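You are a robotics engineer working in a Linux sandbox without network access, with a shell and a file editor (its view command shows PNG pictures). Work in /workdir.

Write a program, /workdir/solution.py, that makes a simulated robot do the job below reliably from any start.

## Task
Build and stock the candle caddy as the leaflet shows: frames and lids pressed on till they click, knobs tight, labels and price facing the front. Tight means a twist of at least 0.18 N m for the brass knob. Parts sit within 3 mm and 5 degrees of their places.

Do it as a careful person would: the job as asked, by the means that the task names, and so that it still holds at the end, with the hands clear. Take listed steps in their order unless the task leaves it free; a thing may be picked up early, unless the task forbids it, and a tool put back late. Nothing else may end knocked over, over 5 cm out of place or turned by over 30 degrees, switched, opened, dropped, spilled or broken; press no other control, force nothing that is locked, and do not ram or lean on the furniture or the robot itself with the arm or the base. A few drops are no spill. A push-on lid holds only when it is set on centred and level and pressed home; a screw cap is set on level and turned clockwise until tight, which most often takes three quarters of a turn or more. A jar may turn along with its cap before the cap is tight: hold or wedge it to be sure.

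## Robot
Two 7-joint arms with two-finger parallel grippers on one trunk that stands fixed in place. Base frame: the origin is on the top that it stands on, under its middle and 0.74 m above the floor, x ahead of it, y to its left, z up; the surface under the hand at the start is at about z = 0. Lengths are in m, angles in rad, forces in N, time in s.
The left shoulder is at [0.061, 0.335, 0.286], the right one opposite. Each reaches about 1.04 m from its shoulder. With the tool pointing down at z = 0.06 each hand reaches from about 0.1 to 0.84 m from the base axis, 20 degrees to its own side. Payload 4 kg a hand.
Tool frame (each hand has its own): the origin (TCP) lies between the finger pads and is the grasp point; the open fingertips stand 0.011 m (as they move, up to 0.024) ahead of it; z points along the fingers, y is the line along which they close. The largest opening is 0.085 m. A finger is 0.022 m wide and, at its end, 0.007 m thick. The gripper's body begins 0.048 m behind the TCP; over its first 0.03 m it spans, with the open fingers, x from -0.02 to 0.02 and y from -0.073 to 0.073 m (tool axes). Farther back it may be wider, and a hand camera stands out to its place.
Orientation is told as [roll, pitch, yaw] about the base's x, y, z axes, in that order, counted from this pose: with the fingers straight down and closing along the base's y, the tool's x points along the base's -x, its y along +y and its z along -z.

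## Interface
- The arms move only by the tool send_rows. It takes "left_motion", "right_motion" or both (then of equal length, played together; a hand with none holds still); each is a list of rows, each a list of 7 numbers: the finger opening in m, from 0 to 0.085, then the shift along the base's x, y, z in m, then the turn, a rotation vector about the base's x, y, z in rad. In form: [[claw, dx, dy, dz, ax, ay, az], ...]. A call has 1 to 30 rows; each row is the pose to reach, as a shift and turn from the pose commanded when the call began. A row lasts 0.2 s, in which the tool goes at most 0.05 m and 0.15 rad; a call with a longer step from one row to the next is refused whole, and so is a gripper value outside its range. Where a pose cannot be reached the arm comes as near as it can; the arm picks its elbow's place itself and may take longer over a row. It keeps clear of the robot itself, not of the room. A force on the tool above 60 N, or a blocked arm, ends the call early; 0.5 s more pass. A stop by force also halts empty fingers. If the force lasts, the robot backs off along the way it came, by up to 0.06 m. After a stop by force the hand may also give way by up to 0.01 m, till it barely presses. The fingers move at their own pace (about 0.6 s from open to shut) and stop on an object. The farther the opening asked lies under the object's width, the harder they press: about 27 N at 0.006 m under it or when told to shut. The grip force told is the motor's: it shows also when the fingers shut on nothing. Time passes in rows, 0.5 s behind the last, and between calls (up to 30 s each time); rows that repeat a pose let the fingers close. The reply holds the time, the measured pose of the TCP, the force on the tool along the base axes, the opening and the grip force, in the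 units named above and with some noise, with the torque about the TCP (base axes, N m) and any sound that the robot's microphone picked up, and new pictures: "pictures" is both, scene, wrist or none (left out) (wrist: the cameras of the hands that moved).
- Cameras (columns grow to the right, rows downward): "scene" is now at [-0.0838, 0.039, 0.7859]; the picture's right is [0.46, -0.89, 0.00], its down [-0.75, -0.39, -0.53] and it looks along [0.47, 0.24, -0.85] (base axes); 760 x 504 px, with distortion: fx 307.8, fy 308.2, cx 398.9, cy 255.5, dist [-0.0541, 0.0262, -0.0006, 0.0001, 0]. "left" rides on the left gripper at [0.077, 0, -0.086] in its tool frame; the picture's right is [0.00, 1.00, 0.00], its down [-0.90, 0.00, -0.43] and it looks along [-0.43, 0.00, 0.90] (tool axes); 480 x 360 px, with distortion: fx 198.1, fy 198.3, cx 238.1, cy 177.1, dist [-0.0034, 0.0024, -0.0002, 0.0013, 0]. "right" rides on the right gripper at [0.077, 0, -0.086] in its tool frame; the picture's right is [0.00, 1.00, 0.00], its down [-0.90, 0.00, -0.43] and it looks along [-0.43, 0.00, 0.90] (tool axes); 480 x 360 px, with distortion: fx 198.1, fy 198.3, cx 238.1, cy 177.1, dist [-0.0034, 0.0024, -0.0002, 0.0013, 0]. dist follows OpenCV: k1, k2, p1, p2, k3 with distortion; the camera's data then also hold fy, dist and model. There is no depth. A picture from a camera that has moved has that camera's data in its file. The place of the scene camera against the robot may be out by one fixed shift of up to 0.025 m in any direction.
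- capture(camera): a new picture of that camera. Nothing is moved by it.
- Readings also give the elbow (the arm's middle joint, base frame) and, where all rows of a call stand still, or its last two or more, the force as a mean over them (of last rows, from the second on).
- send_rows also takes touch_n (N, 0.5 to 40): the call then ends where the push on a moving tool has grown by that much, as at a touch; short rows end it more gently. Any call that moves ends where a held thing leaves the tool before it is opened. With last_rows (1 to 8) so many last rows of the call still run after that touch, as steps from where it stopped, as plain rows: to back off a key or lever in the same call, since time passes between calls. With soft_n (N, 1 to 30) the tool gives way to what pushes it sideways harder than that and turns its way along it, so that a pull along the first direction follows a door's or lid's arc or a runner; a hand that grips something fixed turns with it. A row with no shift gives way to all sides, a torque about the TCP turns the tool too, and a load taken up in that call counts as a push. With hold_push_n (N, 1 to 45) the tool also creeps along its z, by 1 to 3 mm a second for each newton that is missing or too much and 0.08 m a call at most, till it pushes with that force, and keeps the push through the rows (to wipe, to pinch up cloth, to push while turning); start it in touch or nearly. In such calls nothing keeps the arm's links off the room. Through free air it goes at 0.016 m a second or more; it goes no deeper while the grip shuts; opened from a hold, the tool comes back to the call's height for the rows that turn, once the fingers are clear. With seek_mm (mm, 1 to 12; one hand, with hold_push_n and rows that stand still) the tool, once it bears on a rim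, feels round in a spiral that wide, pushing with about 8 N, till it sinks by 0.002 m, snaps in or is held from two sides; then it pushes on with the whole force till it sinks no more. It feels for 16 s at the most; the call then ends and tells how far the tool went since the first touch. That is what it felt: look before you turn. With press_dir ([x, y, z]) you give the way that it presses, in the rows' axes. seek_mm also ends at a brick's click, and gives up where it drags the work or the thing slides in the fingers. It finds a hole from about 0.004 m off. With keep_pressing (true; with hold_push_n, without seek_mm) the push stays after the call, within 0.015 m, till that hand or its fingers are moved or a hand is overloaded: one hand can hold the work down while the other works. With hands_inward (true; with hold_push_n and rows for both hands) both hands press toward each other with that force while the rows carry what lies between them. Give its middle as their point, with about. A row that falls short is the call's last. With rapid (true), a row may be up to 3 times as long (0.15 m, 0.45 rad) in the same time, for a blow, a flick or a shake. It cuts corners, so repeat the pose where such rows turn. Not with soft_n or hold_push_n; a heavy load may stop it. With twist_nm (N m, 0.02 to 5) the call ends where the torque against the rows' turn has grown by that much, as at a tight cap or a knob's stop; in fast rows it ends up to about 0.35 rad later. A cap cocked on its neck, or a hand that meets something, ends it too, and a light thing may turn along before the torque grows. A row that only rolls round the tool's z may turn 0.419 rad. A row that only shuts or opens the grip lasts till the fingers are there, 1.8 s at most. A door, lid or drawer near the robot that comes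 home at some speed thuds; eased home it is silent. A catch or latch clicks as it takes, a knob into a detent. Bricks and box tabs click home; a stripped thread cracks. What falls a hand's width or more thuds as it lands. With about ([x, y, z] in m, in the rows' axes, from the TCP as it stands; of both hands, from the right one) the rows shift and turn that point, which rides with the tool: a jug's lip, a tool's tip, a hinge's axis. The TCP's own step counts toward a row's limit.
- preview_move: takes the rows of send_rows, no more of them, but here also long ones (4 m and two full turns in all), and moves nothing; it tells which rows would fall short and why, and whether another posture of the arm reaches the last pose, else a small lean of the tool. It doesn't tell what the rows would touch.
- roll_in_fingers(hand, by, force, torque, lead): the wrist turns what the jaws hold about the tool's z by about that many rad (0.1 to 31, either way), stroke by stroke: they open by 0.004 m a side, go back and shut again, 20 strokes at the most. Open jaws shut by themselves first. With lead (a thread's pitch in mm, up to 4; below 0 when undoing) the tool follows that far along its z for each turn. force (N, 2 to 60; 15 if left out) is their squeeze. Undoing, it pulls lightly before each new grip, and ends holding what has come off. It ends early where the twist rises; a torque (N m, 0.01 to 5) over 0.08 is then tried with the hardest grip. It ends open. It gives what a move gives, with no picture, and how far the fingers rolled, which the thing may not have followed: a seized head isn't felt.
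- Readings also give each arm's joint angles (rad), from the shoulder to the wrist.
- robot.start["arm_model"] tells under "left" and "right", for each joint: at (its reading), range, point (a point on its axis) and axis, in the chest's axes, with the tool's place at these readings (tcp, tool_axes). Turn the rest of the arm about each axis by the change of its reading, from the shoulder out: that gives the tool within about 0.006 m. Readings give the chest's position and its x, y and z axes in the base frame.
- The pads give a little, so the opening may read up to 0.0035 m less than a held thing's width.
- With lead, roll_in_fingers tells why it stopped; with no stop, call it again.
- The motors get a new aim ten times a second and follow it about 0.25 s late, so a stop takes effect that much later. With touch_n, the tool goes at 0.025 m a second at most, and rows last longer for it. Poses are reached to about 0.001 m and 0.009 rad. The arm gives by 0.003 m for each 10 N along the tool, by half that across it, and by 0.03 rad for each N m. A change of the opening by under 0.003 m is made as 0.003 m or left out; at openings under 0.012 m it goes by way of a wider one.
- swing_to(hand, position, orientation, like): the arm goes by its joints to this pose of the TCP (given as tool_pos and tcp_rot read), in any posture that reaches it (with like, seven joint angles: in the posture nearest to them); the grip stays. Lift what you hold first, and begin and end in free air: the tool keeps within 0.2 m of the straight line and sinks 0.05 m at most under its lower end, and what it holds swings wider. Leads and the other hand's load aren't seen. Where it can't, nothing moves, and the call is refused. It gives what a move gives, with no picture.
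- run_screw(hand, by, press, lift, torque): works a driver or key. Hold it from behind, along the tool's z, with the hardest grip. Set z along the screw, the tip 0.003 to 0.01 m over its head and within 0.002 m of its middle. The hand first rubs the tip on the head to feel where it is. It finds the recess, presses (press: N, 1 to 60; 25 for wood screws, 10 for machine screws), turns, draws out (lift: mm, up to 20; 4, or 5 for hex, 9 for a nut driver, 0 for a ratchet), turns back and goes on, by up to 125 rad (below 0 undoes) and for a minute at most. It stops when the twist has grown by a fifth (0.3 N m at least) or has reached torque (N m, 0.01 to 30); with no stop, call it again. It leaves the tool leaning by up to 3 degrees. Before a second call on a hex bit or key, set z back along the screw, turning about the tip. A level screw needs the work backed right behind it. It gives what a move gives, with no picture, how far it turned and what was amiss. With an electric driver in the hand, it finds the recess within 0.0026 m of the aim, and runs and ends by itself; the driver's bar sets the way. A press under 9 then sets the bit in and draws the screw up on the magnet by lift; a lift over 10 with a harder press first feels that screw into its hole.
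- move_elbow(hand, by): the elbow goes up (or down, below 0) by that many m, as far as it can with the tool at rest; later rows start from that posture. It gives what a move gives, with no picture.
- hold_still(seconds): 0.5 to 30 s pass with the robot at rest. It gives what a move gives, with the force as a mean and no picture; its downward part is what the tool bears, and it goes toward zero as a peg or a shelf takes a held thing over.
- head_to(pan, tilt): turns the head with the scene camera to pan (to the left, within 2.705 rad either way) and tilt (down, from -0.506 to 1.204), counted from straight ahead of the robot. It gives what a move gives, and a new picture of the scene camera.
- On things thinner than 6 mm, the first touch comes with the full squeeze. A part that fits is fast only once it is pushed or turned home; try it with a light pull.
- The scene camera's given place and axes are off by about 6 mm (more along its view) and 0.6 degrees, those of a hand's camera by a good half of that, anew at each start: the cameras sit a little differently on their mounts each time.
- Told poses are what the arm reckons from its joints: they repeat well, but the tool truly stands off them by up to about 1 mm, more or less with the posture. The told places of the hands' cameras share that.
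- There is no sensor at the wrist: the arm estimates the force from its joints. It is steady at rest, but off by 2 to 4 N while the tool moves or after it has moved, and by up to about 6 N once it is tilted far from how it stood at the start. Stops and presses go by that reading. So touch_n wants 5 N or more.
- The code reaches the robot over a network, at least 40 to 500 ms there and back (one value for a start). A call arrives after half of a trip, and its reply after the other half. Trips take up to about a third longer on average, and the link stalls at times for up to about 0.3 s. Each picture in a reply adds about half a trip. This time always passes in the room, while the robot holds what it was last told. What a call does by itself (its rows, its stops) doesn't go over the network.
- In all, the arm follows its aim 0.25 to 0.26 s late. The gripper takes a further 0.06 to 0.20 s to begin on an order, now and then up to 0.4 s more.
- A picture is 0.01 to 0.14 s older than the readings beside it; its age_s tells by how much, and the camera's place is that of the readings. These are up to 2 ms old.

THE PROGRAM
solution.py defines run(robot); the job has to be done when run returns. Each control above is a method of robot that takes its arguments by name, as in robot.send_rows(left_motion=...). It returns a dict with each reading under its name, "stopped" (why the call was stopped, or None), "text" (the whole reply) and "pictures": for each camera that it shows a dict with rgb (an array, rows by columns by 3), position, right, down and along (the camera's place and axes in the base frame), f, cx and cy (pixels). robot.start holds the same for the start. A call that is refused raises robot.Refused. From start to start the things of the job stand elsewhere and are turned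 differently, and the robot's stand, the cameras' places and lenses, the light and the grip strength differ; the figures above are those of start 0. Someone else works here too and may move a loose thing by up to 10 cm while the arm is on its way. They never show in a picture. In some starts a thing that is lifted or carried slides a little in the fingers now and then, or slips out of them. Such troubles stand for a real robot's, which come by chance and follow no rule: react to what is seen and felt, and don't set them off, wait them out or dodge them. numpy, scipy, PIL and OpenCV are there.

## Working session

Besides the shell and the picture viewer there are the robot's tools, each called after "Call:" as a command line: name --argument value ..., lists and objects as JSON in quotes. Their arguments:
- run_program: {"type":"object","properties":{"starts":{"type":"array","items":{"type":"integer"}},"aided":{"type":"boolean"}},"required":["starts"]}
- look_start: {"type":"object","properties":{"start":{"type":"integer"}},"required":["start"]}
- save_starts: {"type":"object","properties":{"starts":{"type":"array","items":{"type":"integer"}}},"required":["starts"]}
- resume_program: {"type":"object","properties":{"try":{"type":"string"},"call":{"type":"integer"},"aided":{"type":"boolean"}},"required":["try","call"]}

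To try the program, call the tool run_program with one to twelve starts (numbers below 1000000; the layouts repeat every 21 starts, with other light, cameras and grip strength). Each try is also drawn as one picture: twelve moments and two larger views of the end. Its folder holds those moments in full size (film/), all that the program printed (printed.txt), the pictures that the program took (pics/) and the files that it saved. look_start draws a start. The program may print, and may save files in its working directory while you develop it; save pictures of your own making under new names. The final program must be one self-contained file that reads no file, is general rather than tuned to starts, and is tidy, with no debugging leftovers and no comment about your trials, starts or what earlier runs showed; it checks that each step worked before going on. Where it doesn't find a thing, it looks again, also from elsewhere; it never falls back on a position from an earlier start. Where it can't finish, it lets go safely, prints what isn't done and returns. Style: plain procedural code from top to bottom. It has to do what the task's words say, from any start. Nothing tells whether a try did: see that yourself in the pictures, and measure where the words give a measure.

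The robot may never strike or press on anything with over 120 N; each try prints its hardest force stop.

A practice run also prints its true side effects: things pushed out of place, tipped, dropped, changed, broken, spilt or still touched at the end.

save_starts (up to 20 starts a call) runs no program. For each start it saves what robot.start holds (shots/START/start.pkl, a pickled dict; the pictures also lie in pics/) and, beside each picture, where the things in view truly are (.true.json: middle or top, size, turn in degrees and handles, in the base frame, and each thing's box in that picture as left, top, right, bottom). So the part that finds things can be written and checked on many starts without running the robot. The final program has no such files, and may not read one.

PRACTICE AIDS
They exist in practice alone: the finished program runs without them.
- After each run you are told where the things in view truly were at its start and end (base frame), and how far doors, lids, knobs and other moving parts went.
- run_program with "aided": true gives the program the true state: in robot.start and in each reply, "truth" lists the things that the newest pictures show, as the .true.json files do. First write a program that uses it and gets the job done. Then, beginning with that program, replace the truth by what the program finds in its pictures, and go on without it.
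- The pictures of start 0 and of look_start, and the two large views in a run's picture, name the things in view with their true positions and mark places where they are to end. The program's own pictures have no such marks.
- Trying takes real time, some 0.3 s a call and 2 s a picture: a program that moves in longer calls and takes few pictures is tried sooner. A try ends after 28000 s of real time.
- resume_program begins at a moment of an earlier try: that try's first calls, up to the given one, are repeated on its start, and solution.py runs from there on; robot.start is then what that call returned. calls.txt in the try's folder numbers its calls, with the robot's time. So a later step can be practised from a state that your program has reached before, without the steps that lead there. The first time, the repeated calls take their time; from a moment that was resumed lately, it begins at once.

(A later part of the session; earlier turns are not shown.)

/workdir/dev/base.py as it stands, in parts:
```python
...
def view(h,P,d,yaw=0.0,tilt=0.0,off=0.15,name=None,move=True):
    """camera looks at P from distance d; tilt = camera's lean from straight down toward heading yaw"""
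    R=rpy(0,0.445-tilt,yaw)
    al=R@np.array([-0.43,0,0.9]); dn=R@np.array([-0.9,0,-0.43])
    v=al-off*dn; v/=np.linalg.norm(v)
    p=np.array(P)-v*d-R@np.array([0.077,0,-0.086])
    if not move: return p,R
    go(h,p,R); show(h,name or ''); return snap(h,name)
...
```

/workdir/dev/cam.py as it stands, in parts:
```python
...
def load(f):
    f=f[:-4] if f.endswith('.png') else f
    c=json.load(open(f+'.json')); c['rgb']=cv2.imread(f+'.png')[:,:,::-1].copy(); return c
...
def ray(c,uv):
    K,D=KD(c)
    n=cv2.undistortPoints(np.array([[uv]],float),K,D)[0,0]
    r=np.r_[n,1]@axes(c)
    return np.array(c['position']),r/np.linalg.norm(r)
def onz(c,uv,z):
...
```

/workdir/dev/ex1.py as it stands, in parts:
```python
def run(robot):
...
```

View /workdir/tmp/a.png

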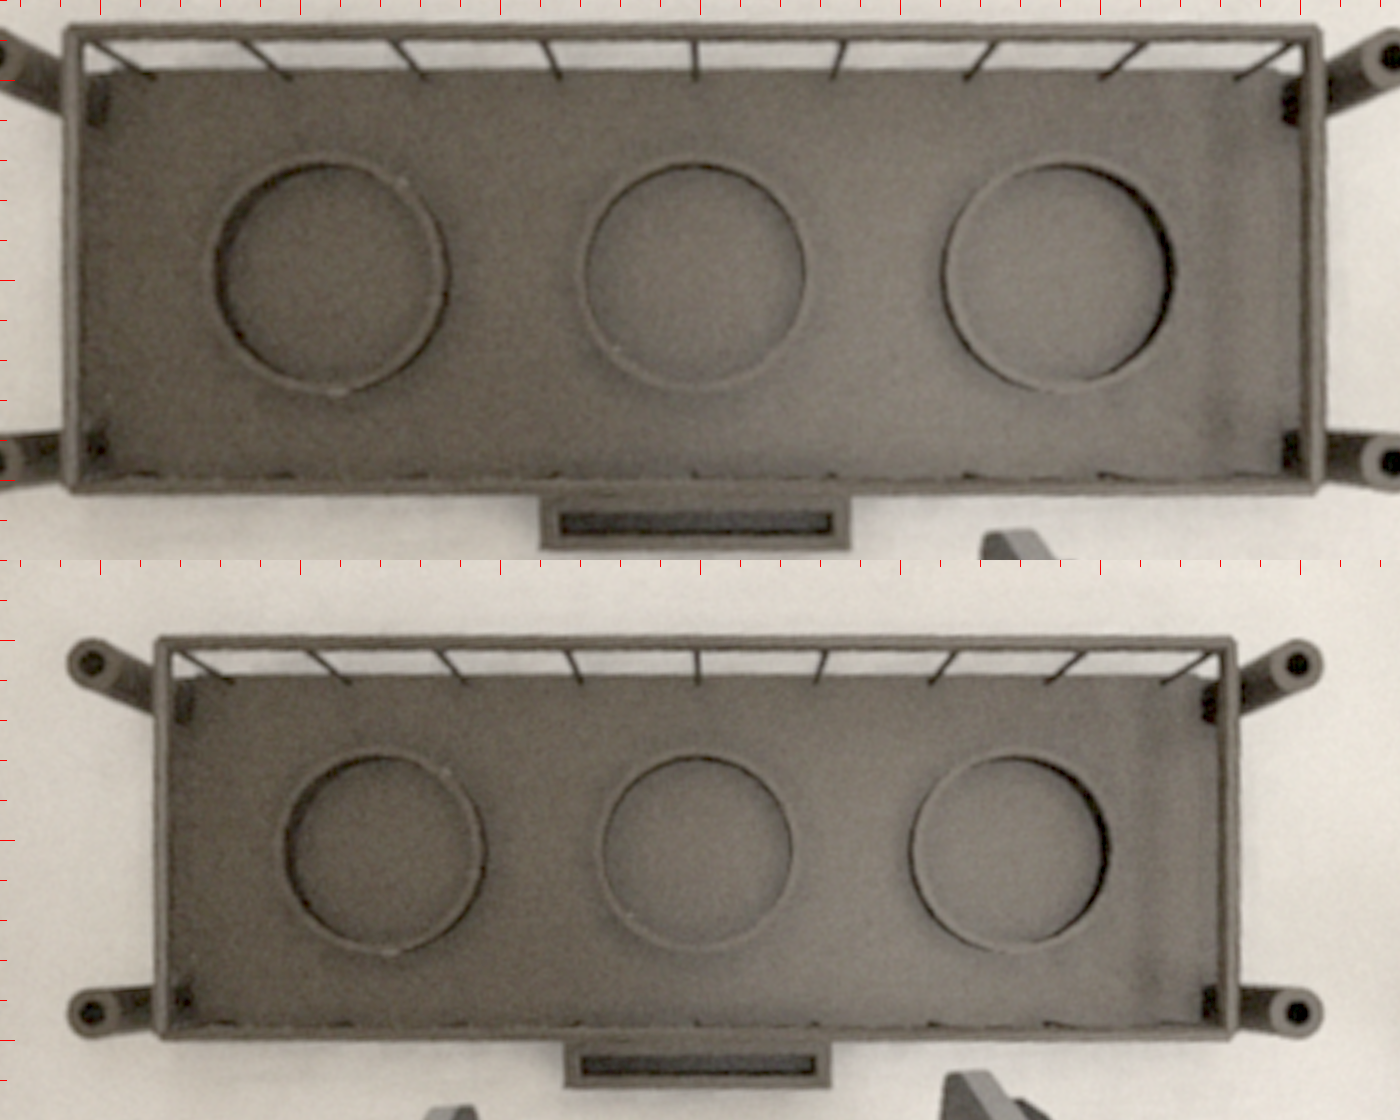

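```bash
cd /workdir; mkdir -p src; cat > src/10_head.py <<'E'
"""Builds and stocks the candle caddy."""
import cv2
import numpy as np
from scipy.ndimage import gaussian_filter1d
from scipy.optimize import least_squares
from scipy.spatial.transform import Rotation

PI = np.pi
DOWN = np.diag([-1.0, 1.0, -1.0])      # tool axes with the fingers straight down

# What the program knows while it runs; filled in by run().
state = {}


# ---------------------------------------------------------------- geometry

def frame(at=(0, 0, 0), axes=np.eye(3)):
    pose = np.eye(4)
    pose[:3, :3], pose[:3, 3] = axes, at
    return pose


def turn(x=0.0, y=0.0, z=0.0):
    return Rotation.from_rotvec([x, y, z]).as_matrix()


def upright(x, y, z, yaw):
    return frame((x, y, z), turn(z=yaw))


def inverse(pose):
    return frame(-pose[:3, :3].T @ pose[:3, 3], pose[:3, :3].T)


def apply(pose, points):
    return np.asarray(points, float) @ pose[:3, :3].T + pose[:3, 3]


def yaw_of(pose):
    return np.arctan2(pose[1, 0] - pose[0, 1], pose[0, 0] + pose[1, 1])


def lean_of(pose):
    return np.arccos(np.clip(pose[2, 2], -1, 1))


def wrap(angle):
    return (angle + PI) % (2 * PI) - PI


def unit(vector):
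    return vector / np.linalg.norm(vector, axis=-1, keepdims=True)


def turn_between(a, b):
    """Rotation vector, in base axes, that takes the axes of pose a to those of pose b."""
    return Rotation.from_matrix(b[:3, :3] @ a[:3, :3].T).as_rotvec()


def distance(a, b):
    return np.linalg.norm(a[:3, 3] - b[:3, 3])


def shifted(pose, by):
    return frame(pose[:3, 3] + by, pose[:3, :3])


E
cat > src/20_solids.py <<'E'
# ---------------------------------------------------------------- shapes of the parts

# Colours as shares of the table's colour. Nothing is measured against "unknown".
PAINTS = {"table": (1.0, 1.0, 1.0), "iron": (0.29, 0.28, 0.27), "hole": (0.08, 0.08, 0.08),
          "oak": (0.88, 0.72, 0.48), "walnut": (0.52, 0.35, 0.28), "brass": (0.72, 0.52, 0.1),
          "brown": (0.45, 0.33, 0.26), "green": (0.22, 0.33, 0.25), "wax": (0.78, 0.73, 0.64),
          "label": (0.92, 0.9, 0.84), "unknown": (0.0, 0.0, 0.0)}
PAINT_INDEX = {name: i for i, name in enumerate(PAINTS)}
COLOURS = np.array(list(PAINTS.values()))


def block(x, y, z, paint):
    """A box given by its three ranges."""
    ranges = np.array([x, y, z], float)
    return {"pose": frame(ranges.mean(1)), "half": np.abs(ranges[:, 1] - ranges[:, 0]) / 2,
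            "round": False, "bore": 0.0, "paint": PAINT_INDEX[paint]}


def rod(a, b, radius, paint, bore=0.0):
    """A cylinder from a to b, a tube if it has a bore."""
    a, b = np.array(a, float), np.array(b, float)
    z = unit(b - a)
    x = unit(np.cross((0, 1, 0) if abs(z[1]) < 0.9 else (1, 0, 0), z))
    return {"pose": frame((a + b) / 2, np.column_stack([x, np.cross(z, x), z])),
            "half": np.array([radius, radius, np.linalg.norm(b - a) / 2]),
            "round": True, "bore": bore, "paint": PAINT_INDEX[paint]}


def disc(x, y, z, radius, paint, bore=0.0):
    return rod((x, y, z[0]), (x, y, z[1]), radius, paint, bore)


E
cat > src/40_fit.py <<'E'
# ---------------------------------------------------------------- fitting shapes to pictures

CORNERS = np.array([(x, y, z) for x in (-1, 1) for y in (-1, 1) for z in (-1, 1)], float)


def project(view, points, camera=None):
    """Pixels of base-frame points."""
    q = apply(inverse(view["camera"] if camera is None else camera), points)
    depth = np.maximum(q[..., 2], 1e-3)
    x, y = np.clip(q[..., 0] / depth, -2, 2), np.clip(q[..., 1] / depth, -2, 2)
    k1, k2, p1, p2, k3 = view["dist"]
    r2 = x * x + y * y
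    gain = 1 + r2 * (k1 + r2 * (k2 + r2 * k3))
    lens = view["lens"]
    return np.stack([lens[0, 0] * (x * gain + 2 * p1 * x * y + p2 * (r2 + 2 * x * x)) + lens[0, 2],
                     lens[1, 1] * (y * gain + p1 * (r2 + 2 * y * y) + 2 * p2 * x * y) + lens[1, 2]], -1)


def rays_of(view, pixels):
    flat = cv2.undistortPoints(pixels.reshape(-1, 1, 2).astype(float), view["lens"], view["dist"])[:, 0]
    return unit(np.column_stack([flat, np.ones(len(flat))]) @ view["camera"][:3, :3].T)


def in_picture(view, pixels, margin):
    rows, columns = view["rgb"].shape[:2]
    return np.all((pixels > margin) & (pixels < np.array([columns, rows]) - 1 - margin), -1)


def sample(picture, pixels):
    """The picture's values at a 2-d array of pixels."""
    pixels = pixels.astype(np.float32)
    return cv2.remap(picture, pixels[..., 0], pixels[..., 1], cv2.INTER_CUBIC, borderMode=cv2.BORDER_REPLICATE)


def round_span(origin, rays, radius):
    a = rays[:, 0] ** 2 + rays[:, 1] ** 2
    b = rays[:, :2] @ origin[:2]
    square = b * b - a * (origin[:2] @ origin[:2] - radius ** 2)
    root = np.sqrt(np.where(square > 0, square, np.nan))
    return (-b - root) / a, (-b + root) / a


def cast(view, scene, pixels):
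    """Paint and distance of the first solid behind each pixel. A scene is a list of (solids, pose)."""
    flat = pixels.reshape(-1, 2)
    rays, eye = rays_of(view, flat), view["camera"][:3, 3]
    paint, depth = np.zeros(len(flat), int), np.full(len(flat), np.inf)
    for solids, pose in scene:
        poses = pose @ np.array([solid["pose"] for solid in solids])
        halves = np.array([solid["half"] for solid in solids])
        outlines = project(view, np.einsum("sij,skj->ski", poses[:, :3, :3], halves[:, None] * CORNERS)
                           + poses[:, None, :3, 3])
        for solid, place, low, high in zip(solids, poses, outlines.min(1) - 4, outlines.max(1) + 4):
            some = np.flatnonzero((flat[:, 0] > low[0]) & (flat[:, 0] < high[0])
                                  & (flat[:, 1] > low[1]) & (flat[:, 1] < high[1]))
            if len(some) == 0:
                continue
            origin, local = (eye - place[:3, 3]) @ place[:3, :3], rays[some] @ place[:3, :3] + 1e-12
            a, b = (-solid["half"] - origin) / local, (solid["half"] - origin) / local
            enter, leave = np.minimum(a, b).max(1), np.maximum(a, b).min(1)
            if solid["round"]:
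                a, b = round_span(origin, local, solid["half"][0])
                enter, leave = np.maximum(enter, a), np.minimum(leave, b)
            if solid["bore"]:
                a, b = round_span(origin, local, solid["bore"])
                enter = np.where((enter > a) & (enter < b), b, enter)
            hit = (enter < leave) & (enter > 0) & (enter < depth[some])
            paint[some[hit]], depth[some[hit]] = solid["paint"], enter[hit]
    return paint.reshape(pixels.shape[:-1]), depth.reshape(pixels.shape[:-1])


def edges_of(solid, eye, focal):
    """Points on a solid's edges (in shares of its half sizes), their directions, and a wire's half width."""
    half, points, directions = solid["half"], [], []
    pixel = np.linalg.norm(eye) / focal
    spacing = 2.5 * pixel

    def line(through, axis):
        count = int(max(1, 2 * half[axis] / spacing))
        along = np.tile(np.array(through, float), (count, 1))
        along[:, axis] = (np.arange(count) + 0.5) * 2 / count - 1
        points.append(along)
        directions.append(np.tile(np.eye(3)[axis], (count, 1)))

    wire = solid["round"] and half[0] < 2.3 * pixel and half[2] > half[0]
    if wire:
        line((0, 0, 0), 2)
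    elif solid["round"]:
        for radius in filter(None, (half[0], solid["bore"])):
            angles = np.linspace(0, 2 * PI, int(max(10, 2 * PI * radius / spacing)), endpoint=False)
            x, y = np.cos(angles), np.sin(angles)
            for end in (-1, 1):
                points.append(np.column_stack([x * radius / half[0], y * radius / half[0], np.full(len(x), end)]))
                directions.append(np.column_stack([-y, x, np.zeros(len(x))]))
        if np.hypot(*eye[:2]) > half[0]:
            for side in (-1, 1):
                angle = np.arctan2(eye[1], eye[0]) + side * np.arccos(half[0] / np.hypot(*eye[:2]))
                line((np.cos(angle), np.sin(angle), 0), 2)
    else:
        for axis in range(3):
            for corner in CORNERS[CORNERS[:, axis] > 0]:
                line(corner, axis)
    points = np.vstack(points)
    return points, np.vstack(directions), np.full(len(points), half[0] if wire else 0.0)


def expected_edges(view, solids, pose, others):
    """The places where a part should show a clear step of colour, or a thin wire, in a view."""
    eye, focal = view["camera"][:3, 3], view["lens"][0, 0]
    parts = []
    for index, solid in enumerate(solids):
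        shares, directions, wire = edges_of(solid, apply(inverse(pose @ solid["pose"]), eye), focal)
        parts.append((apply(solid["pose"], shares * solid["half"]), directions @ solid["pose"][:3, :3].T, wire,
                      shares, np.full(len(wire), index)))
    points, directions, wire, shares, owner = (np.concatenate(column) for column in zip(*parts))
    world = apply(pose, points)
    pixels = project(view, world)
    along = project(view, apply(pose, points + 1e-4 * directions)) - pixels
    away = np.linalg.norm(world - eye, axis=1)
    scene = [(solids, pose)] + others
    keep = np.flatnonzero(in_picture(view, pixels, 5) & (np.linalg.norm(along, axis=1) * away > 2e-5 * focal))
    if len(keep):
        keep = keep[cast(view, scene, pixels[keep])[1] > away[keep] - 0.0005 - 4 * wire[keep]]
    if len(keep) == 0:
        return None
    normal = unit(along[keep])[:, ::-1] * (1, -1)
    width = np.linalg.norm(project(view, world[keep] + wire[keep, None] * unit(
        np.cross(directions[keep] @ pose[:3, :3].T, world[keep] - eye))) - pixels[keep], axis=1)
    steps = np.array([-2.4, -1.2, -0.1, 0.1, 1.2, 2.4])
    offsets = steps + np.sign(steps) * 1.15 * width[:, None]
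    paint = cast(view, scene, pixels[keep, None] + offsets[..., None] * normal[:, None])[0]
    own = np.array([solid["paint"] for solid in solids])[owner[keep]]
    before, after = paint[:, 0], np.where(width > 0, own, paint[:, 5])
    contrast = COLOURS[after] - COLOURS[before]
    clean = (paint[:, :3] == paint[:, :1]).all(1) & (paint[:, 3:] == paint[:, 5:]).all(1)
    clean &= np.where(width > 0, paint[:, 0] == paint[:, 5], True) & (paint != PAINT_INDEX["unknown"]).all(1)
    clean &= np.linalg.norm(contrast, axis=1) > 0.3
    if not clean.any():
        return None
    keep = keep[clean]
    return {"points": points[keep], "pixels": pixels[keep], "normal": normal[clean], "width": width[clean],
            "contrast": contrast[clean], "shares": shares[keep], "owner": owner[keep]}


def find_edges(view, edges, reach):
    """Searches across each expected edge; adds where the picture has it and whether it was there."""
    offsets = np.arange(-reach - 4, reach + 4.1, 0.5)
    normal = edges["normal"]
    across = edges["pixels"][:, None] + offsets[None, :, None] * normal[:, None]
    along = (normal[:, ::-1] * (1, -1))[:, None]
    colours = sum(sample(view["rgb"], across + side * along) for side in (-0.8, 0, 0.8)) / 3
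    profile = np.einsum("nkc,nc->nk", colours, edges["contrast"]) / (edges["contrast"] ** 2).sum(1)[:, None]
    step = 7 * gaussian_filter1d(profile, 1.6, axis=1, order=1, mode="nearest")
    ridge = -22 * gaussian_filter1d(profile, 2.6, axis=1, order=2, mode="nearest")
    response = np.where(edges["width"][:, None] > 0, ridge, step)
    peaks = (response >= np.roll(response, 1, 1)) & (response > np.roll(response, -1, 1)) & (np.abs(offsets) <= reach)
    merit = np.where(peaks, np.minimum(response, 0.7) * (1 - 0.5 * (offsets / reach) ** 2), 0)
    best, rows = np.clip(merit.argmax(1), 1, len(offsets) - 2), np.arange(len(normal))
    left, middle, right = (response[rows, best + k] for k in (-1, 0, 1))
    found = (merit.max(1) > 0) & (middle > 0.18)
    offset = offsets[best] + 0.25 * (left - right) / np.minimum(left - 2 * middle + right, -1e-6)
    offset = np.where(found, offset, 0)
    return dict(edges, found=found, target=edges["pixels"] + offset[:, None] * normal,
                swell=np.where(edges["width"] > 0, 0, np.sign(edges["contrast"].sum(1))))


def misses(view, edges, pose, swell, camera=None):
    """Pixels by which the found edges lie off the part's; dark things seem larger by swell."""
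    pixels = project(view, apply(pose, edges["points"]), camera)
    return ((edges["target"] - pixels) * edges["normal"]).sum(1) - swell * edges["swell"]


E
cat > dev/eng.py <<'E'
import glob,json,pickle,os
_root='/workdir/src/'
for _f in sorted(glob.glob(_root+'*.py')):
    exec(compile(open(_f).read(),_f,'exec'),globals())
np.set_printoptions(precision=4,suppress=True,linewidth=170)
CAM_IN_TOOL=frame((0.077,0,-0.086),np.array([[0,1,0],[-0.9029,0,-0.4298],[-0.4298,0,0.9029]]).T)
def loadview(f,mount=None,gap=0.085):
    f=f[:-4] if f.endswith('.png') else f
    c=json.load(open(f+'.json')); rgb=cv2.imread(f+'.png')[:,:,::-1].astype(np.float32)
    A=np.array([c['right'],c['down'],c['along']]).T;U,_,Vt=np.linalg.svd(A)
    told=frame(c['position'],U@Vt)
    g=rgb.sum(2); white=np.median(rgb[g>np.percentile(g,70)],0)
    v=dict(rgb=rgb/white,raw=rgb,told=told,camera=told,lens=np.array([[c['f'],0,c['cx']],[0,c['fy'],c['cy']],[0,0,1]]),dist=np.array(c['dist'],float),gap=gap,name=f)
    v['tool']=told@inverse(CAM_IN_TOOL)
    if mount is not None: v['camera']=told@frame(mount[:3],turn(*mount[3:]))
    return v
def overlay(view,edges_list,sc=3,gamma=0.7):
    im=(255*np.clip(view['rgb']*0.9,0,1)**gamma).astype(np.uint8)[:,:,::-1]
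    im=cv2.resize(im,None,fx=sc,fy=sc,interpolation=cv2.INTER_CUBIC)
    for e in edges_list:
        if e is None: continue
        for i,p in enumerate(e['pixels']):
            q=tuple(int(round(x)) for x in (p+0.5)*sc-0.5)
            ok='found' in e and e['found'][i]
            cv2.circle(im,q,1,((0,255,0) if np.linalg.norm(e['target'][i]-p)<0.6 else (0,200,255)) if ok else (0,0,255),-1)
    return im
def wireframe(view,scene,sc=3,gamma=0.6):
    H,W=view['rgb'].shape[:2]
    im=(255*np.clip(view['rgb']*0.9,0,1)**gamma).astype(np.uint8)[:,:,::-1]
    im=cv2.resize(im,None,fx=sc,fy=sc,interpolation=cv2.INTER_CUBIC)
    for solids,pose in scene:
        for s in solids:
            sh,d,w=edges_of(s,apply(inverse(pose@s['pose']),view['camera'][:3,3]),view['lens'][0,0]*1.5)
            P=apply(pose@s['pose'],sh*s['half']);px=project(view,P)
            ok=in_picture(view,px,0)
            if not ok.any(): continue
            P,px,w=P[ok],px[ok],w[ok]
            vis=cast(view,scene,px)[1]>np.linalg.norm(P-view['camera'][:3,3],axis=1)-0.0005-4*w
            for p in px[vis]:
                q=np.round((p+0.5)*sc-0.5).astype(int); im[q[1],q[0]]=(0,0,255)
    return im
def ortho(view,pose,nx,ny,res):
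    u,v=np.meshgrid((np.arange(nx)-(nx-1)/2)*res,-(np.arange(ny)-(ny-1)/2)*res)
    im=sample(view['rgb'],project(view,apply(pose,np.stack([u,v,0*u],-1))))
    return (255*np.clip(im*0.9,0,1)**0.6).astype(np.uint8)[:,:,::-1].copy()
def ruler(im,res,step=0.01):
    H,W=im.shape[:2]
    for t in np.arange(-0.3,0.3,step):
        x=int(round(t/res+(W-1)/2));y=int(round(t/res+(H-1)/2));big=abs(round(t/step))%5==0
        cv2.line(im,(x,0),(x,14 if big else 6),(0,0,255));cv2.line(im,(0,y),(14 if big else 6,y),(0,0,255))
    return im
def finger_tip(gap): return 0.011+0.013*(1-(gap/0.085)**2.3)
def grip0(gap):
    tip=finger_tip(gap);g=gap/2
    s=[block((-0.04,0.04),(-0.045,0.045),(-0.09,-0.066),'unknown'),block((-0.021,0.021),(-0.075,0.075),(-0.09,-0.046),'unknown')]
    for k in(-1,1):
        s+=[block((-0.013,0.013),(k*(g-0.001),k*(g+0.017)),(tip-0.04,tip+0.002),'unknown'),block((-0.022,0.022),(k*(g-0.012),k*(g+0.04)),(-0.05,tip-0.034),'unknown')]
    return s
def geofit(views,make,par,poses,free,mount,fitmount=False,reaches=(6,3,2,2),others=lambda v:[],full=False,which=None):
    """par: dict of geometry; poses: list of [x,y,yaw,(z)] ; which: pose index per view"""
    which=which or [0]*len(views)
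    x=np.r_[mount,0.0,np.ravel(poses),[par[k] for k in free]]; L=len(poses[0]); n=len(poses)*L
    def unpack(x):
        p=dict(par);p.update(zip(free,x[7+n:]))
        Ps=[frame((a[0],a[1],a[3] if L>3 else 0),(turn(a[4],a[5],0) if L>4 else np.eye(3))@turn(z=a[2])) for a in x[7:7+n].reshape(-1,L)]
        return frame(x[:3],turn(*x[3:6])),x[6],Ps,make(p),p
    x0=x.copy()
    for reach in reaches:
        M,sw,Ps,S,p=unpack(x);E=[]
        for v,w in zip(views,which):
            v['camera']=v['told']@M
            e=expected_edges(v,S,Ps[w],[(grip0(v['gap']),v['tool'])]+others(v)); E.append(e and find_edges(v,e,reach))
        def res(x):
            M,sw,Ps,S,p=unpack(x);out=[]
            PO=np.array([s['pose'] for s in S]);HA=np.array([s['half'] for s in S])
            for v,e,w in zip(views,E,which):
                if e is None: continue
                o=e['owner'];pts=np.einsum('nij,nj->ni',PO[o,:3,:3],e['shares']*HA[o])+PO[o,:3,3]
                out.append(misses(v,dict(e,points=pts),Ps[w],sw,v['told']@M)[e['found']])
            out.append((x[:6]-x0[:6])*(10 if fitmount else 1e6)); out.append((x[7+n:]-x0[7+n:])*100); out.append([x[6]*1.0])
            return np.concatenate(out)
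        r=least_squares(res,x,loss='soft_l1',f_scale=reach/8,x_scale='jac',max_nfev=15);x=r.x
    M,sw,Ps,S,p=unpack(x)
    print('mount',x[:6],'swell',round(x[6],3),'poses',x[7:7+n],'mad',np.median(np.abs(r.fun)),len(r.fun))
    print({k:round(float(p[k])*1000,2) for k in free})
    for v in views: v['camera']=v['told']@M
    return x[:6],Ps,S,p,E
E
cat > tmp/g_base.py <<'E'
import sys; sys.path.insert(0,'dev')
from eng import *
def make(p):
    s=[block((-p['L'],p['L']),(-p['W'],p['W']),(p['z0'],p['z1']),'iron')]
    for i in(-1,1):
        s.append(rod((-p['rx'],i*p['ry'],p['rz']),(p['rx'],i*p['ry'],p['rz']),p['rr'],'iron'))
        s.append(rod((i*p['rx'],-p['ry'],p['rz']),(i*p['rx'],p['ry'],p['rz']),p['rr'],'iron'))
        for k in range(9): s.append(disc(p['bx']*(k-4)/4,i*p['ry'],(p['z1'],p['rz']),0.0008,'iron'))
        for j in(-1,1):
            s.append(disc(i*p['sx'],j*p['sy'],(p['z1'],p['sz']),p['sr'],'iron'))
            s.append(disc(i*p['sx'],j*p['sy'],(p['sz']-0.0001,p['sz']+0.00005),p['hr'],'hole'))
    s.append(block((-p['hx'],p['hx']),(-p['hy'],-p['W']),(p['hz0'],p['hz']),'iron'))
    s.append(block((-p['gx'],p['gx']),(-p['gy0'],-p['gy1']),(p['hz']-0.0001,p['hz']+0.00005),'hole'))
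    return s
par=dict(L=0.152,W=0.049,z0=0.0,z1=0.006,rx=0.131,ry=0.048,rz=0.032,rr=0.0016,bx=0.131,sx=0.145,sy=0.042,sz=0.036,sr=0.006,hr=0.003,hx=0.035,hy=0.064,hz0=0.0,hz=0.022,gx=0.031,gy0=0.0595,gy1=0.054)
m=np.load('tmp/m0.npy')
V=[loadview(f'runs/006_start0/pics/{k:03d}_left') for k in (5,7,10,12,14,17,19,66,68,70,75,78)]+[loadview(f'runs/005_start0/pics/{k:03d}_left') for k in (22,24,26,29,31,33)]
m,Ps,S,p,E=geofit(V,make,par,[[0.3664,0.2265,np.radians(85.85)]],[k for k in par if k not in('sz','rr')],m,True,reaches=(4,3,2,2))
np.save('tmp/m0.npy',m)
cv2.imwrite('tmp/a.png',np.vstack([np.hstack([wireframe(V[i],[(S,Ps[0])])[200:850,100:1000] for i in r]) for r in((16,17),(7,11))]))
print([round(float(np.median(np.abs(misses(v,e,Ps[0],0)[e['found']]))),2) for v,e in zip(V,E)])
E
time python3 tmp/g_base.py
```

```text
mount [ 0.0011 -0.0041 -0.0001  0.0019 -0.002  -0.0045] swell -0.052 poses [0.3665 0.2261 1.4983] mad 0.24802713268191745 7649
{'L': 151.66, 'W': 50.25, 'z0': 10.05, 'z1': 11.58, 'rx': 128.06, 'ry': 46.42, 'rz': 35.19, 'bx': 128.05, 'sx': 145.02, 'sy': 42.08, 'sr': 6.18, 'hr': 3.18, 'hx': 35.8, 'hy': 64.1, 'hz0': 4.31, 'hz': 18.0, 'gx': 31.42, 'gy0': 60.61, 'gy1': 54.77}
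[0.21, 0.19, 0.19, 0.2, 0.31, 0.12, 0.33, 0.52, 0.33, 0.3, 0.22, 0.25, 0.36, 0.24, 0.35, 0.15, 0.2, 0.26]
real	0m4.510s
user	0m6.453s
sys	0m0.235s
```

View /workdir/tmp/a.png

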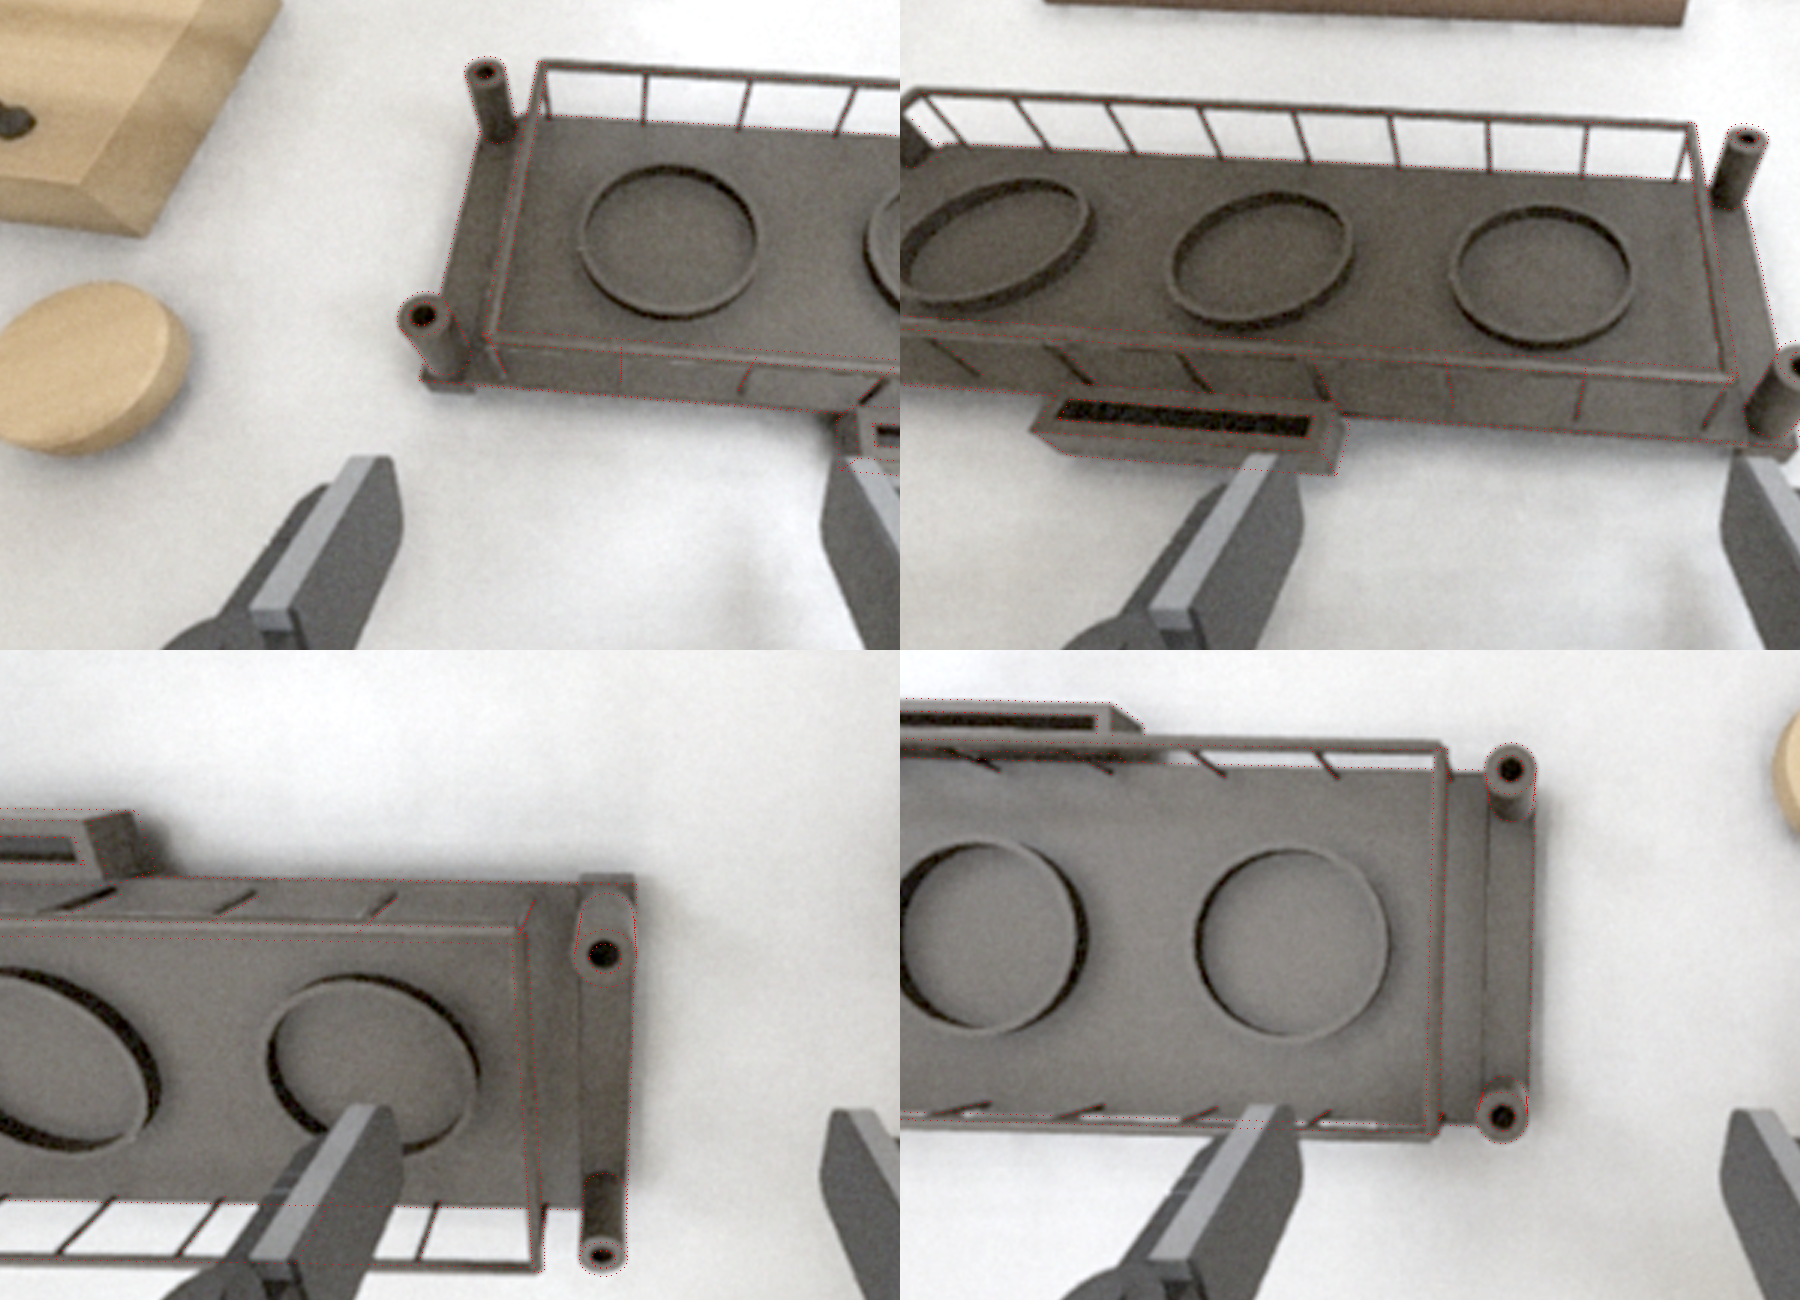

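```bash
cd /workdir; cat > tmp/g_base.py <<'E'
import sys; sys.path.insert(0,'dev')
from eng import *
def make(p):
    s=[block((-p['L'],p['L']),(-p['W'],p['W']),(p['z0'],p['z1']),'iron')]
    for i in(-1,1):
        s.append(rod((-p['rx'],i*p['ry'],p['rz']),(p['rx'],i*p['ry'],p['rz']),p['rr'],'iron'))
        s.append(rod((i*p['rx'],-p['ry'],p['rz']),(i*p['rx'],p['ry'],p['rz']),p['rr'],'iron'))
        for k in range(9): s.append(disc(p['bx']*(k-4)/4,i*p['ry'],(p['z1'],p['rz']),0.0008,'iron'))
        s.append(block((i*0.138,i*p['fx']),(-p['fy'],p['fy']),(p['fz0'],p['fz1']),'iron'))
        for j in(-1,1):
            s.append(disc(i*p['sx'],j*p['sy'],(p['z1'],p['sz']),p['sr'],'iron'))
            s.append(disc(i*p['sx'],j*p['sy'],(p['sz']-0.0001,p['sz']+0.00005),p['hr'],'hole'))
    s.append(block((-p['hx'],p['hx']),(-p['hy'],-p['W']),(p['hz0'],p['hz']),'iron'))
    s.append(block((-p['gx'],p['gx']),(-p['gy0'],-p['gy1']),(p['hz']-0.0001,p['hz']+0.00005),'hole'))
    return s
par=dict(L=0.150,W=0.050,z0=0.010,z1=0.012,rx=0.128,ry=0.0465,rz=0.035,rr=0.0016,bx=0.128,sx=0.145,sy=0.042,sz=0.036,sr=0.006,hr=0.003,hx=0.0355,hy=0.064,hz0=0.004,hz=0.018,gx=0.0314,gy0=0.0606,gy1=0.0548,fx=0.152,fy=0.05,fz0=0,fz1=0.01)
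m=np.load('tmp/m0.npy')
V=[loadview(f'runs/006_start0/pics/{k:03d}_left') for k in (5,7,10,12,14,17,19,66,68,70,75,78)]+[loadview(f'runs/005_start0/pics/{k:03d}_left') for k in (22,24,26,29,31,33)]
m,Ps,S,p,E=geofit(V,make,par,[[0.3664,0.2265,np.radians(85.85),0,0,0]]*len(V),[k for k in par if k not in('sz','rr','sx')],m,False,reaches=(3,2,2),which=list(range(len(V))))
for P in Ps: print(P[:3,3],Rotation.from_matrix(P[:3,:3]).as_euler('xyz'))
print([round(float(np.median(np.abs(misses(v,e,P,0)[e['found']]))),2) for v,e,P in zip(V,E,Ps)])
ims=[]
for z in (0.012,0.018):
  ims.append(np.hstack([ruler(ortho(V[i],Ps[i]@frame((x,0,z)),400,400,0.0002),0.0002,0.005) for i,x in ((13,0),(12,0.086),(11,-0.086),(15,-0.086))]))
cv2.imwrite('tmp/a.png',np.vstack(ims))
E
time python3 tmp/g_base.py | grep -v '^ '
```

```text
mount [ 0.0011 -0.0041 -0.0001  0.0019 -0.002  -0.0045] swell -0.219 poses [ 0.3664  0.2267  1.4977 -0.0002 -0.0024  0.0004  0.3663  0.2265  1.4989 -0.0007 -0.005   0.0039  0.3668  0.2264  1.4996 -0.0006 -0.0038  0.0024  0.3667  0.226   1.4989
{'L': 149.42, 'W': 50.11, 'z0': 11.4, 'z1': 12.97, 'rx': 127.97, 'ry': 46.74, 'rz': 35.7, 'bx': 128.04, 'sy': 41.99, 'sr': 6.39, 'hr': 3.24, 'hx': 35.92, 'hy': 63.99, 'hz0': 5.51, 'hz': 19.51, 'gx': 31.73, 'gy0': 60.53, 'gy1': 54.45, 'fx': 152.04, 'fy': 49.76, 'fz0': 1.97, 'fz1': 11.36}
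[ 0.3664  0.2267 -0.0002] [0.0002 0.0024 1.4977]
[ 0.3663  0.2265 -0.0007] [0.0035 0.0052 1.4989]
[ 0.3668  0.2264 -0.0006] [0.0021 0.004  1.4996]
[ 0.3667  0.226  -0.0008] [0.005  0.0024 1.4989]
[ 0.3665  0.2257 -0.0006] [ 0.0006 -0.0013  1.4991]
[ 0.3665  0.2254 -0.0008] [ 0.0013 -0.0036  1.4985]
[ 0.366   0.2264 -0.0005] [-0.0004 -0.0029  1.4997]
[ 0.3674  0.2264 -0.0003] [ 0.0028 -0.0006  1.4977]
[ 0.3666  0.2266 -0.0006] [ 0.0042 -0.0005  1.4997]
[ 0.3673  0.2261 -0.0004] [0.0032 0.0022 1.5005]
[ 0.3669  0.227  -0.0005] [ 0.0034 -0.0011  1.499 ]
[ 0.3664  0.2259 -0.0011] [-0.0079  0.0016  1.4986]
[0.3669 0.2257 0.0004] [-0.0035  0.0056  1.4982]
[ 0.3665  0.2258 -0.0008] [-0.001   0.0042  1.4987]
[ 0.3665  0.226  -0.0015] [-0.0018  0.0038  1.4985]
[ 0.3669  0.226  -0.0006] [-0.0005  0.0023  1.4992]
[ 0.3672  0.2262 -0.0004] [0.0018 0.0022 1.4987]
[ 0.3673  0.2256 -0.0003] [ 0.0023 -0.0001  1.4952]
[0.24, 0.21, 0.24, 0.22, 0.22, 0.19, 0.23, 0.22, 0.26, 0.27, 0.21, 0.24, 0.31, 0.21, 0.2, 0.2, 0.23, 0.2]
real	0m13.315s
user	0m16.959s
sys	0m0.197s
```

View /workdir/tmp/a.png

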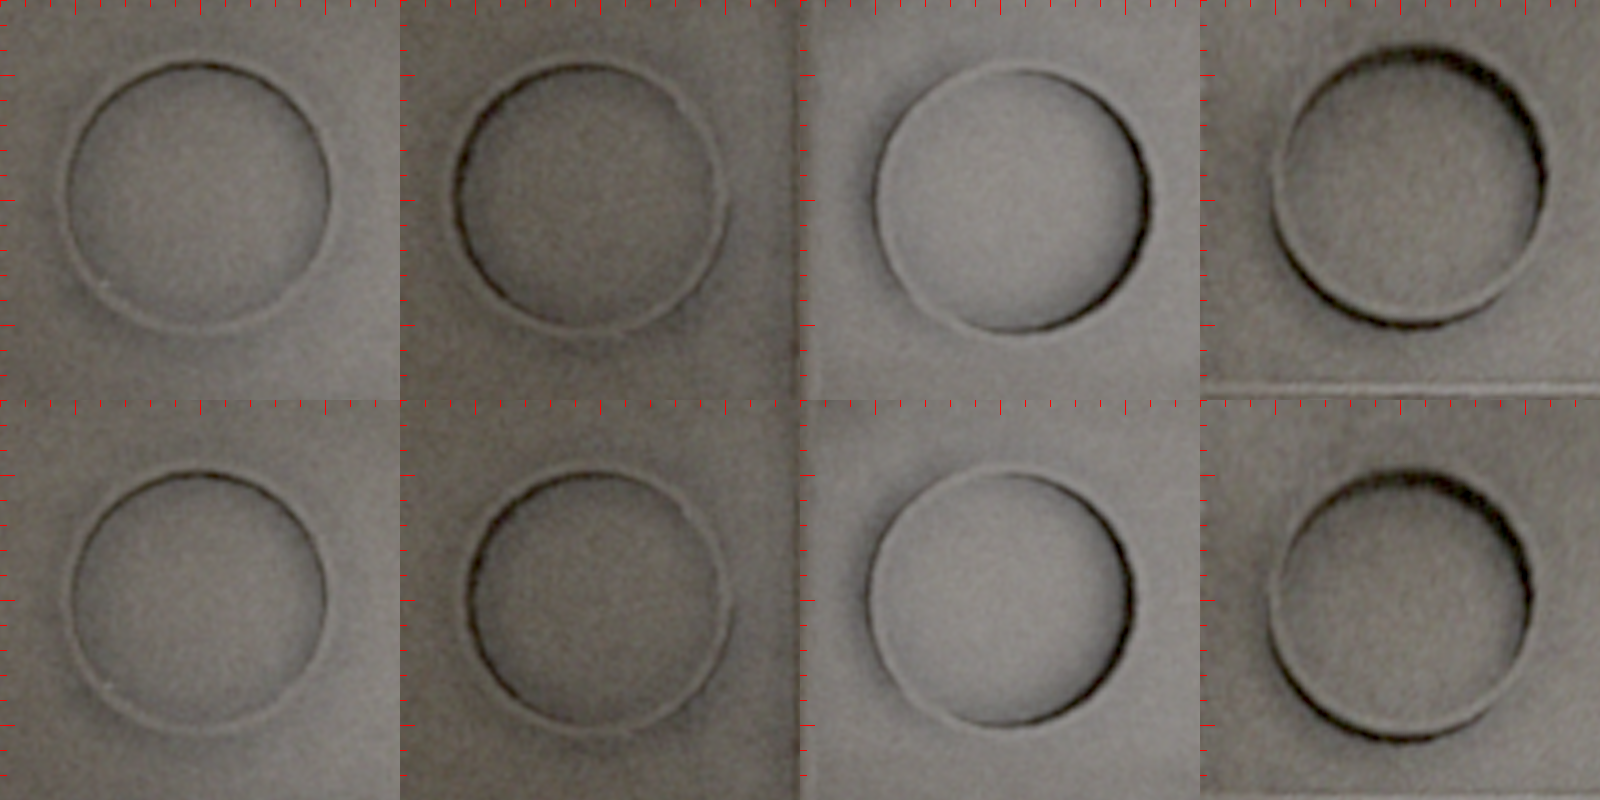

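```bash
cd /workdir; cat > tmp/g_base2.py <<'E'
exec(open('tmp/g_base.py').read().split("m,Ps,S,p,E=")[0])
par.update(L=0.1495,z0=0.010,z1=0.012,rz=0.035,ry=0.0467,sr=0.0063,hr=0.0032,hx=0.0358,hz0=0.0045,hz=0.0185)
m,Ps,S,p,E=geofit(V,make,par,[[0.3664,0.2265,np.radians(85.85)]],[k for k in par if k not in('sz','rr','sx')],m,True,reaches=(3,2,2))
lens0=V[0]['lens'].copy()
def res(x):
    out=[]
    for v,e in zip(V,E):
        v['lens']=lens0+np.array([[x[10],0,x[11]],[0,x[13],x[12]],[0,0,0]]); v2=dict(v,dist=v['dist']+[x[14],0,0,0,0])
        out.append(misses(v2,e,upright(x[6],x[7],0,x[8]),x[9],v['told']@frame(x[:3],turn(*x[3:6])))[e['found']])
    return np.concatenate(out)
r=least_squares(res,np.r_[m,Ps[0][:2,3],yaw_of(Ps[0]),0,0,0,0,0,0],loss='soft_l1',f_scale=0.3,x_scale='jac');print(r.x,np.median(np.abs(r.fun)))
ims=[]
for i in (3,8,13,11):
    v,e=V[i],E[i]; v['lens']=lens0
    im=overlay(v,[],2); d=misses(v,e,Ps[0],0)
    for q,n,dd,f in zip(e['pixels'],e['normal'],d,e['found']):
        if f: cv2.line(im,tuple(np.int32(q*2+0.5)),tuple(np.int32((q+n*dd*12)*2+0.5)),(0,0,255))
    ims.append(im[60:620])
cv2.imwrite('tmp/a.png',np.vstack([np.hstack(ims[:2]),np.hstack(ims[2:])]))
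E
python3 tmp/g_base2.py
```

```text
mount [ 0.0012 -0.0042  0.      0.0018 -0.0021 -0.0046] swell -0.094 poses [0.3666 0.2261 1.4983] mad 0.2444796452041354 7691
{'L': 151.4, 'W': 50.24, 'z0': 10.07, 'z1': 11.65, 'rx': 128.04, 'ry': 46.42, 'rz': 35.14, 'bx': 128.01, 'sy': 42.05, 'sr': 6.2, 'hr': 3.22, 'hx': 35.81, 'hy': 64.09, 'hz0': 4.29, 'hz': 17.99, 'gx': 31.45, 'gy0': 60.6, 'gy1': 54.69, 'fx': 151.9, 'fy': 49.71, 'fz0': 0.21, 'fz1': 10.93}
[ 0.0017 -0.0043  0.0003  0.0051 -0.0013 -0.0044  0.3666  0.2261  1.4981 -0.0867 -0.3924  0.8016 -0.8332 -0.3693  0.0013] 0.24769629452525738
```

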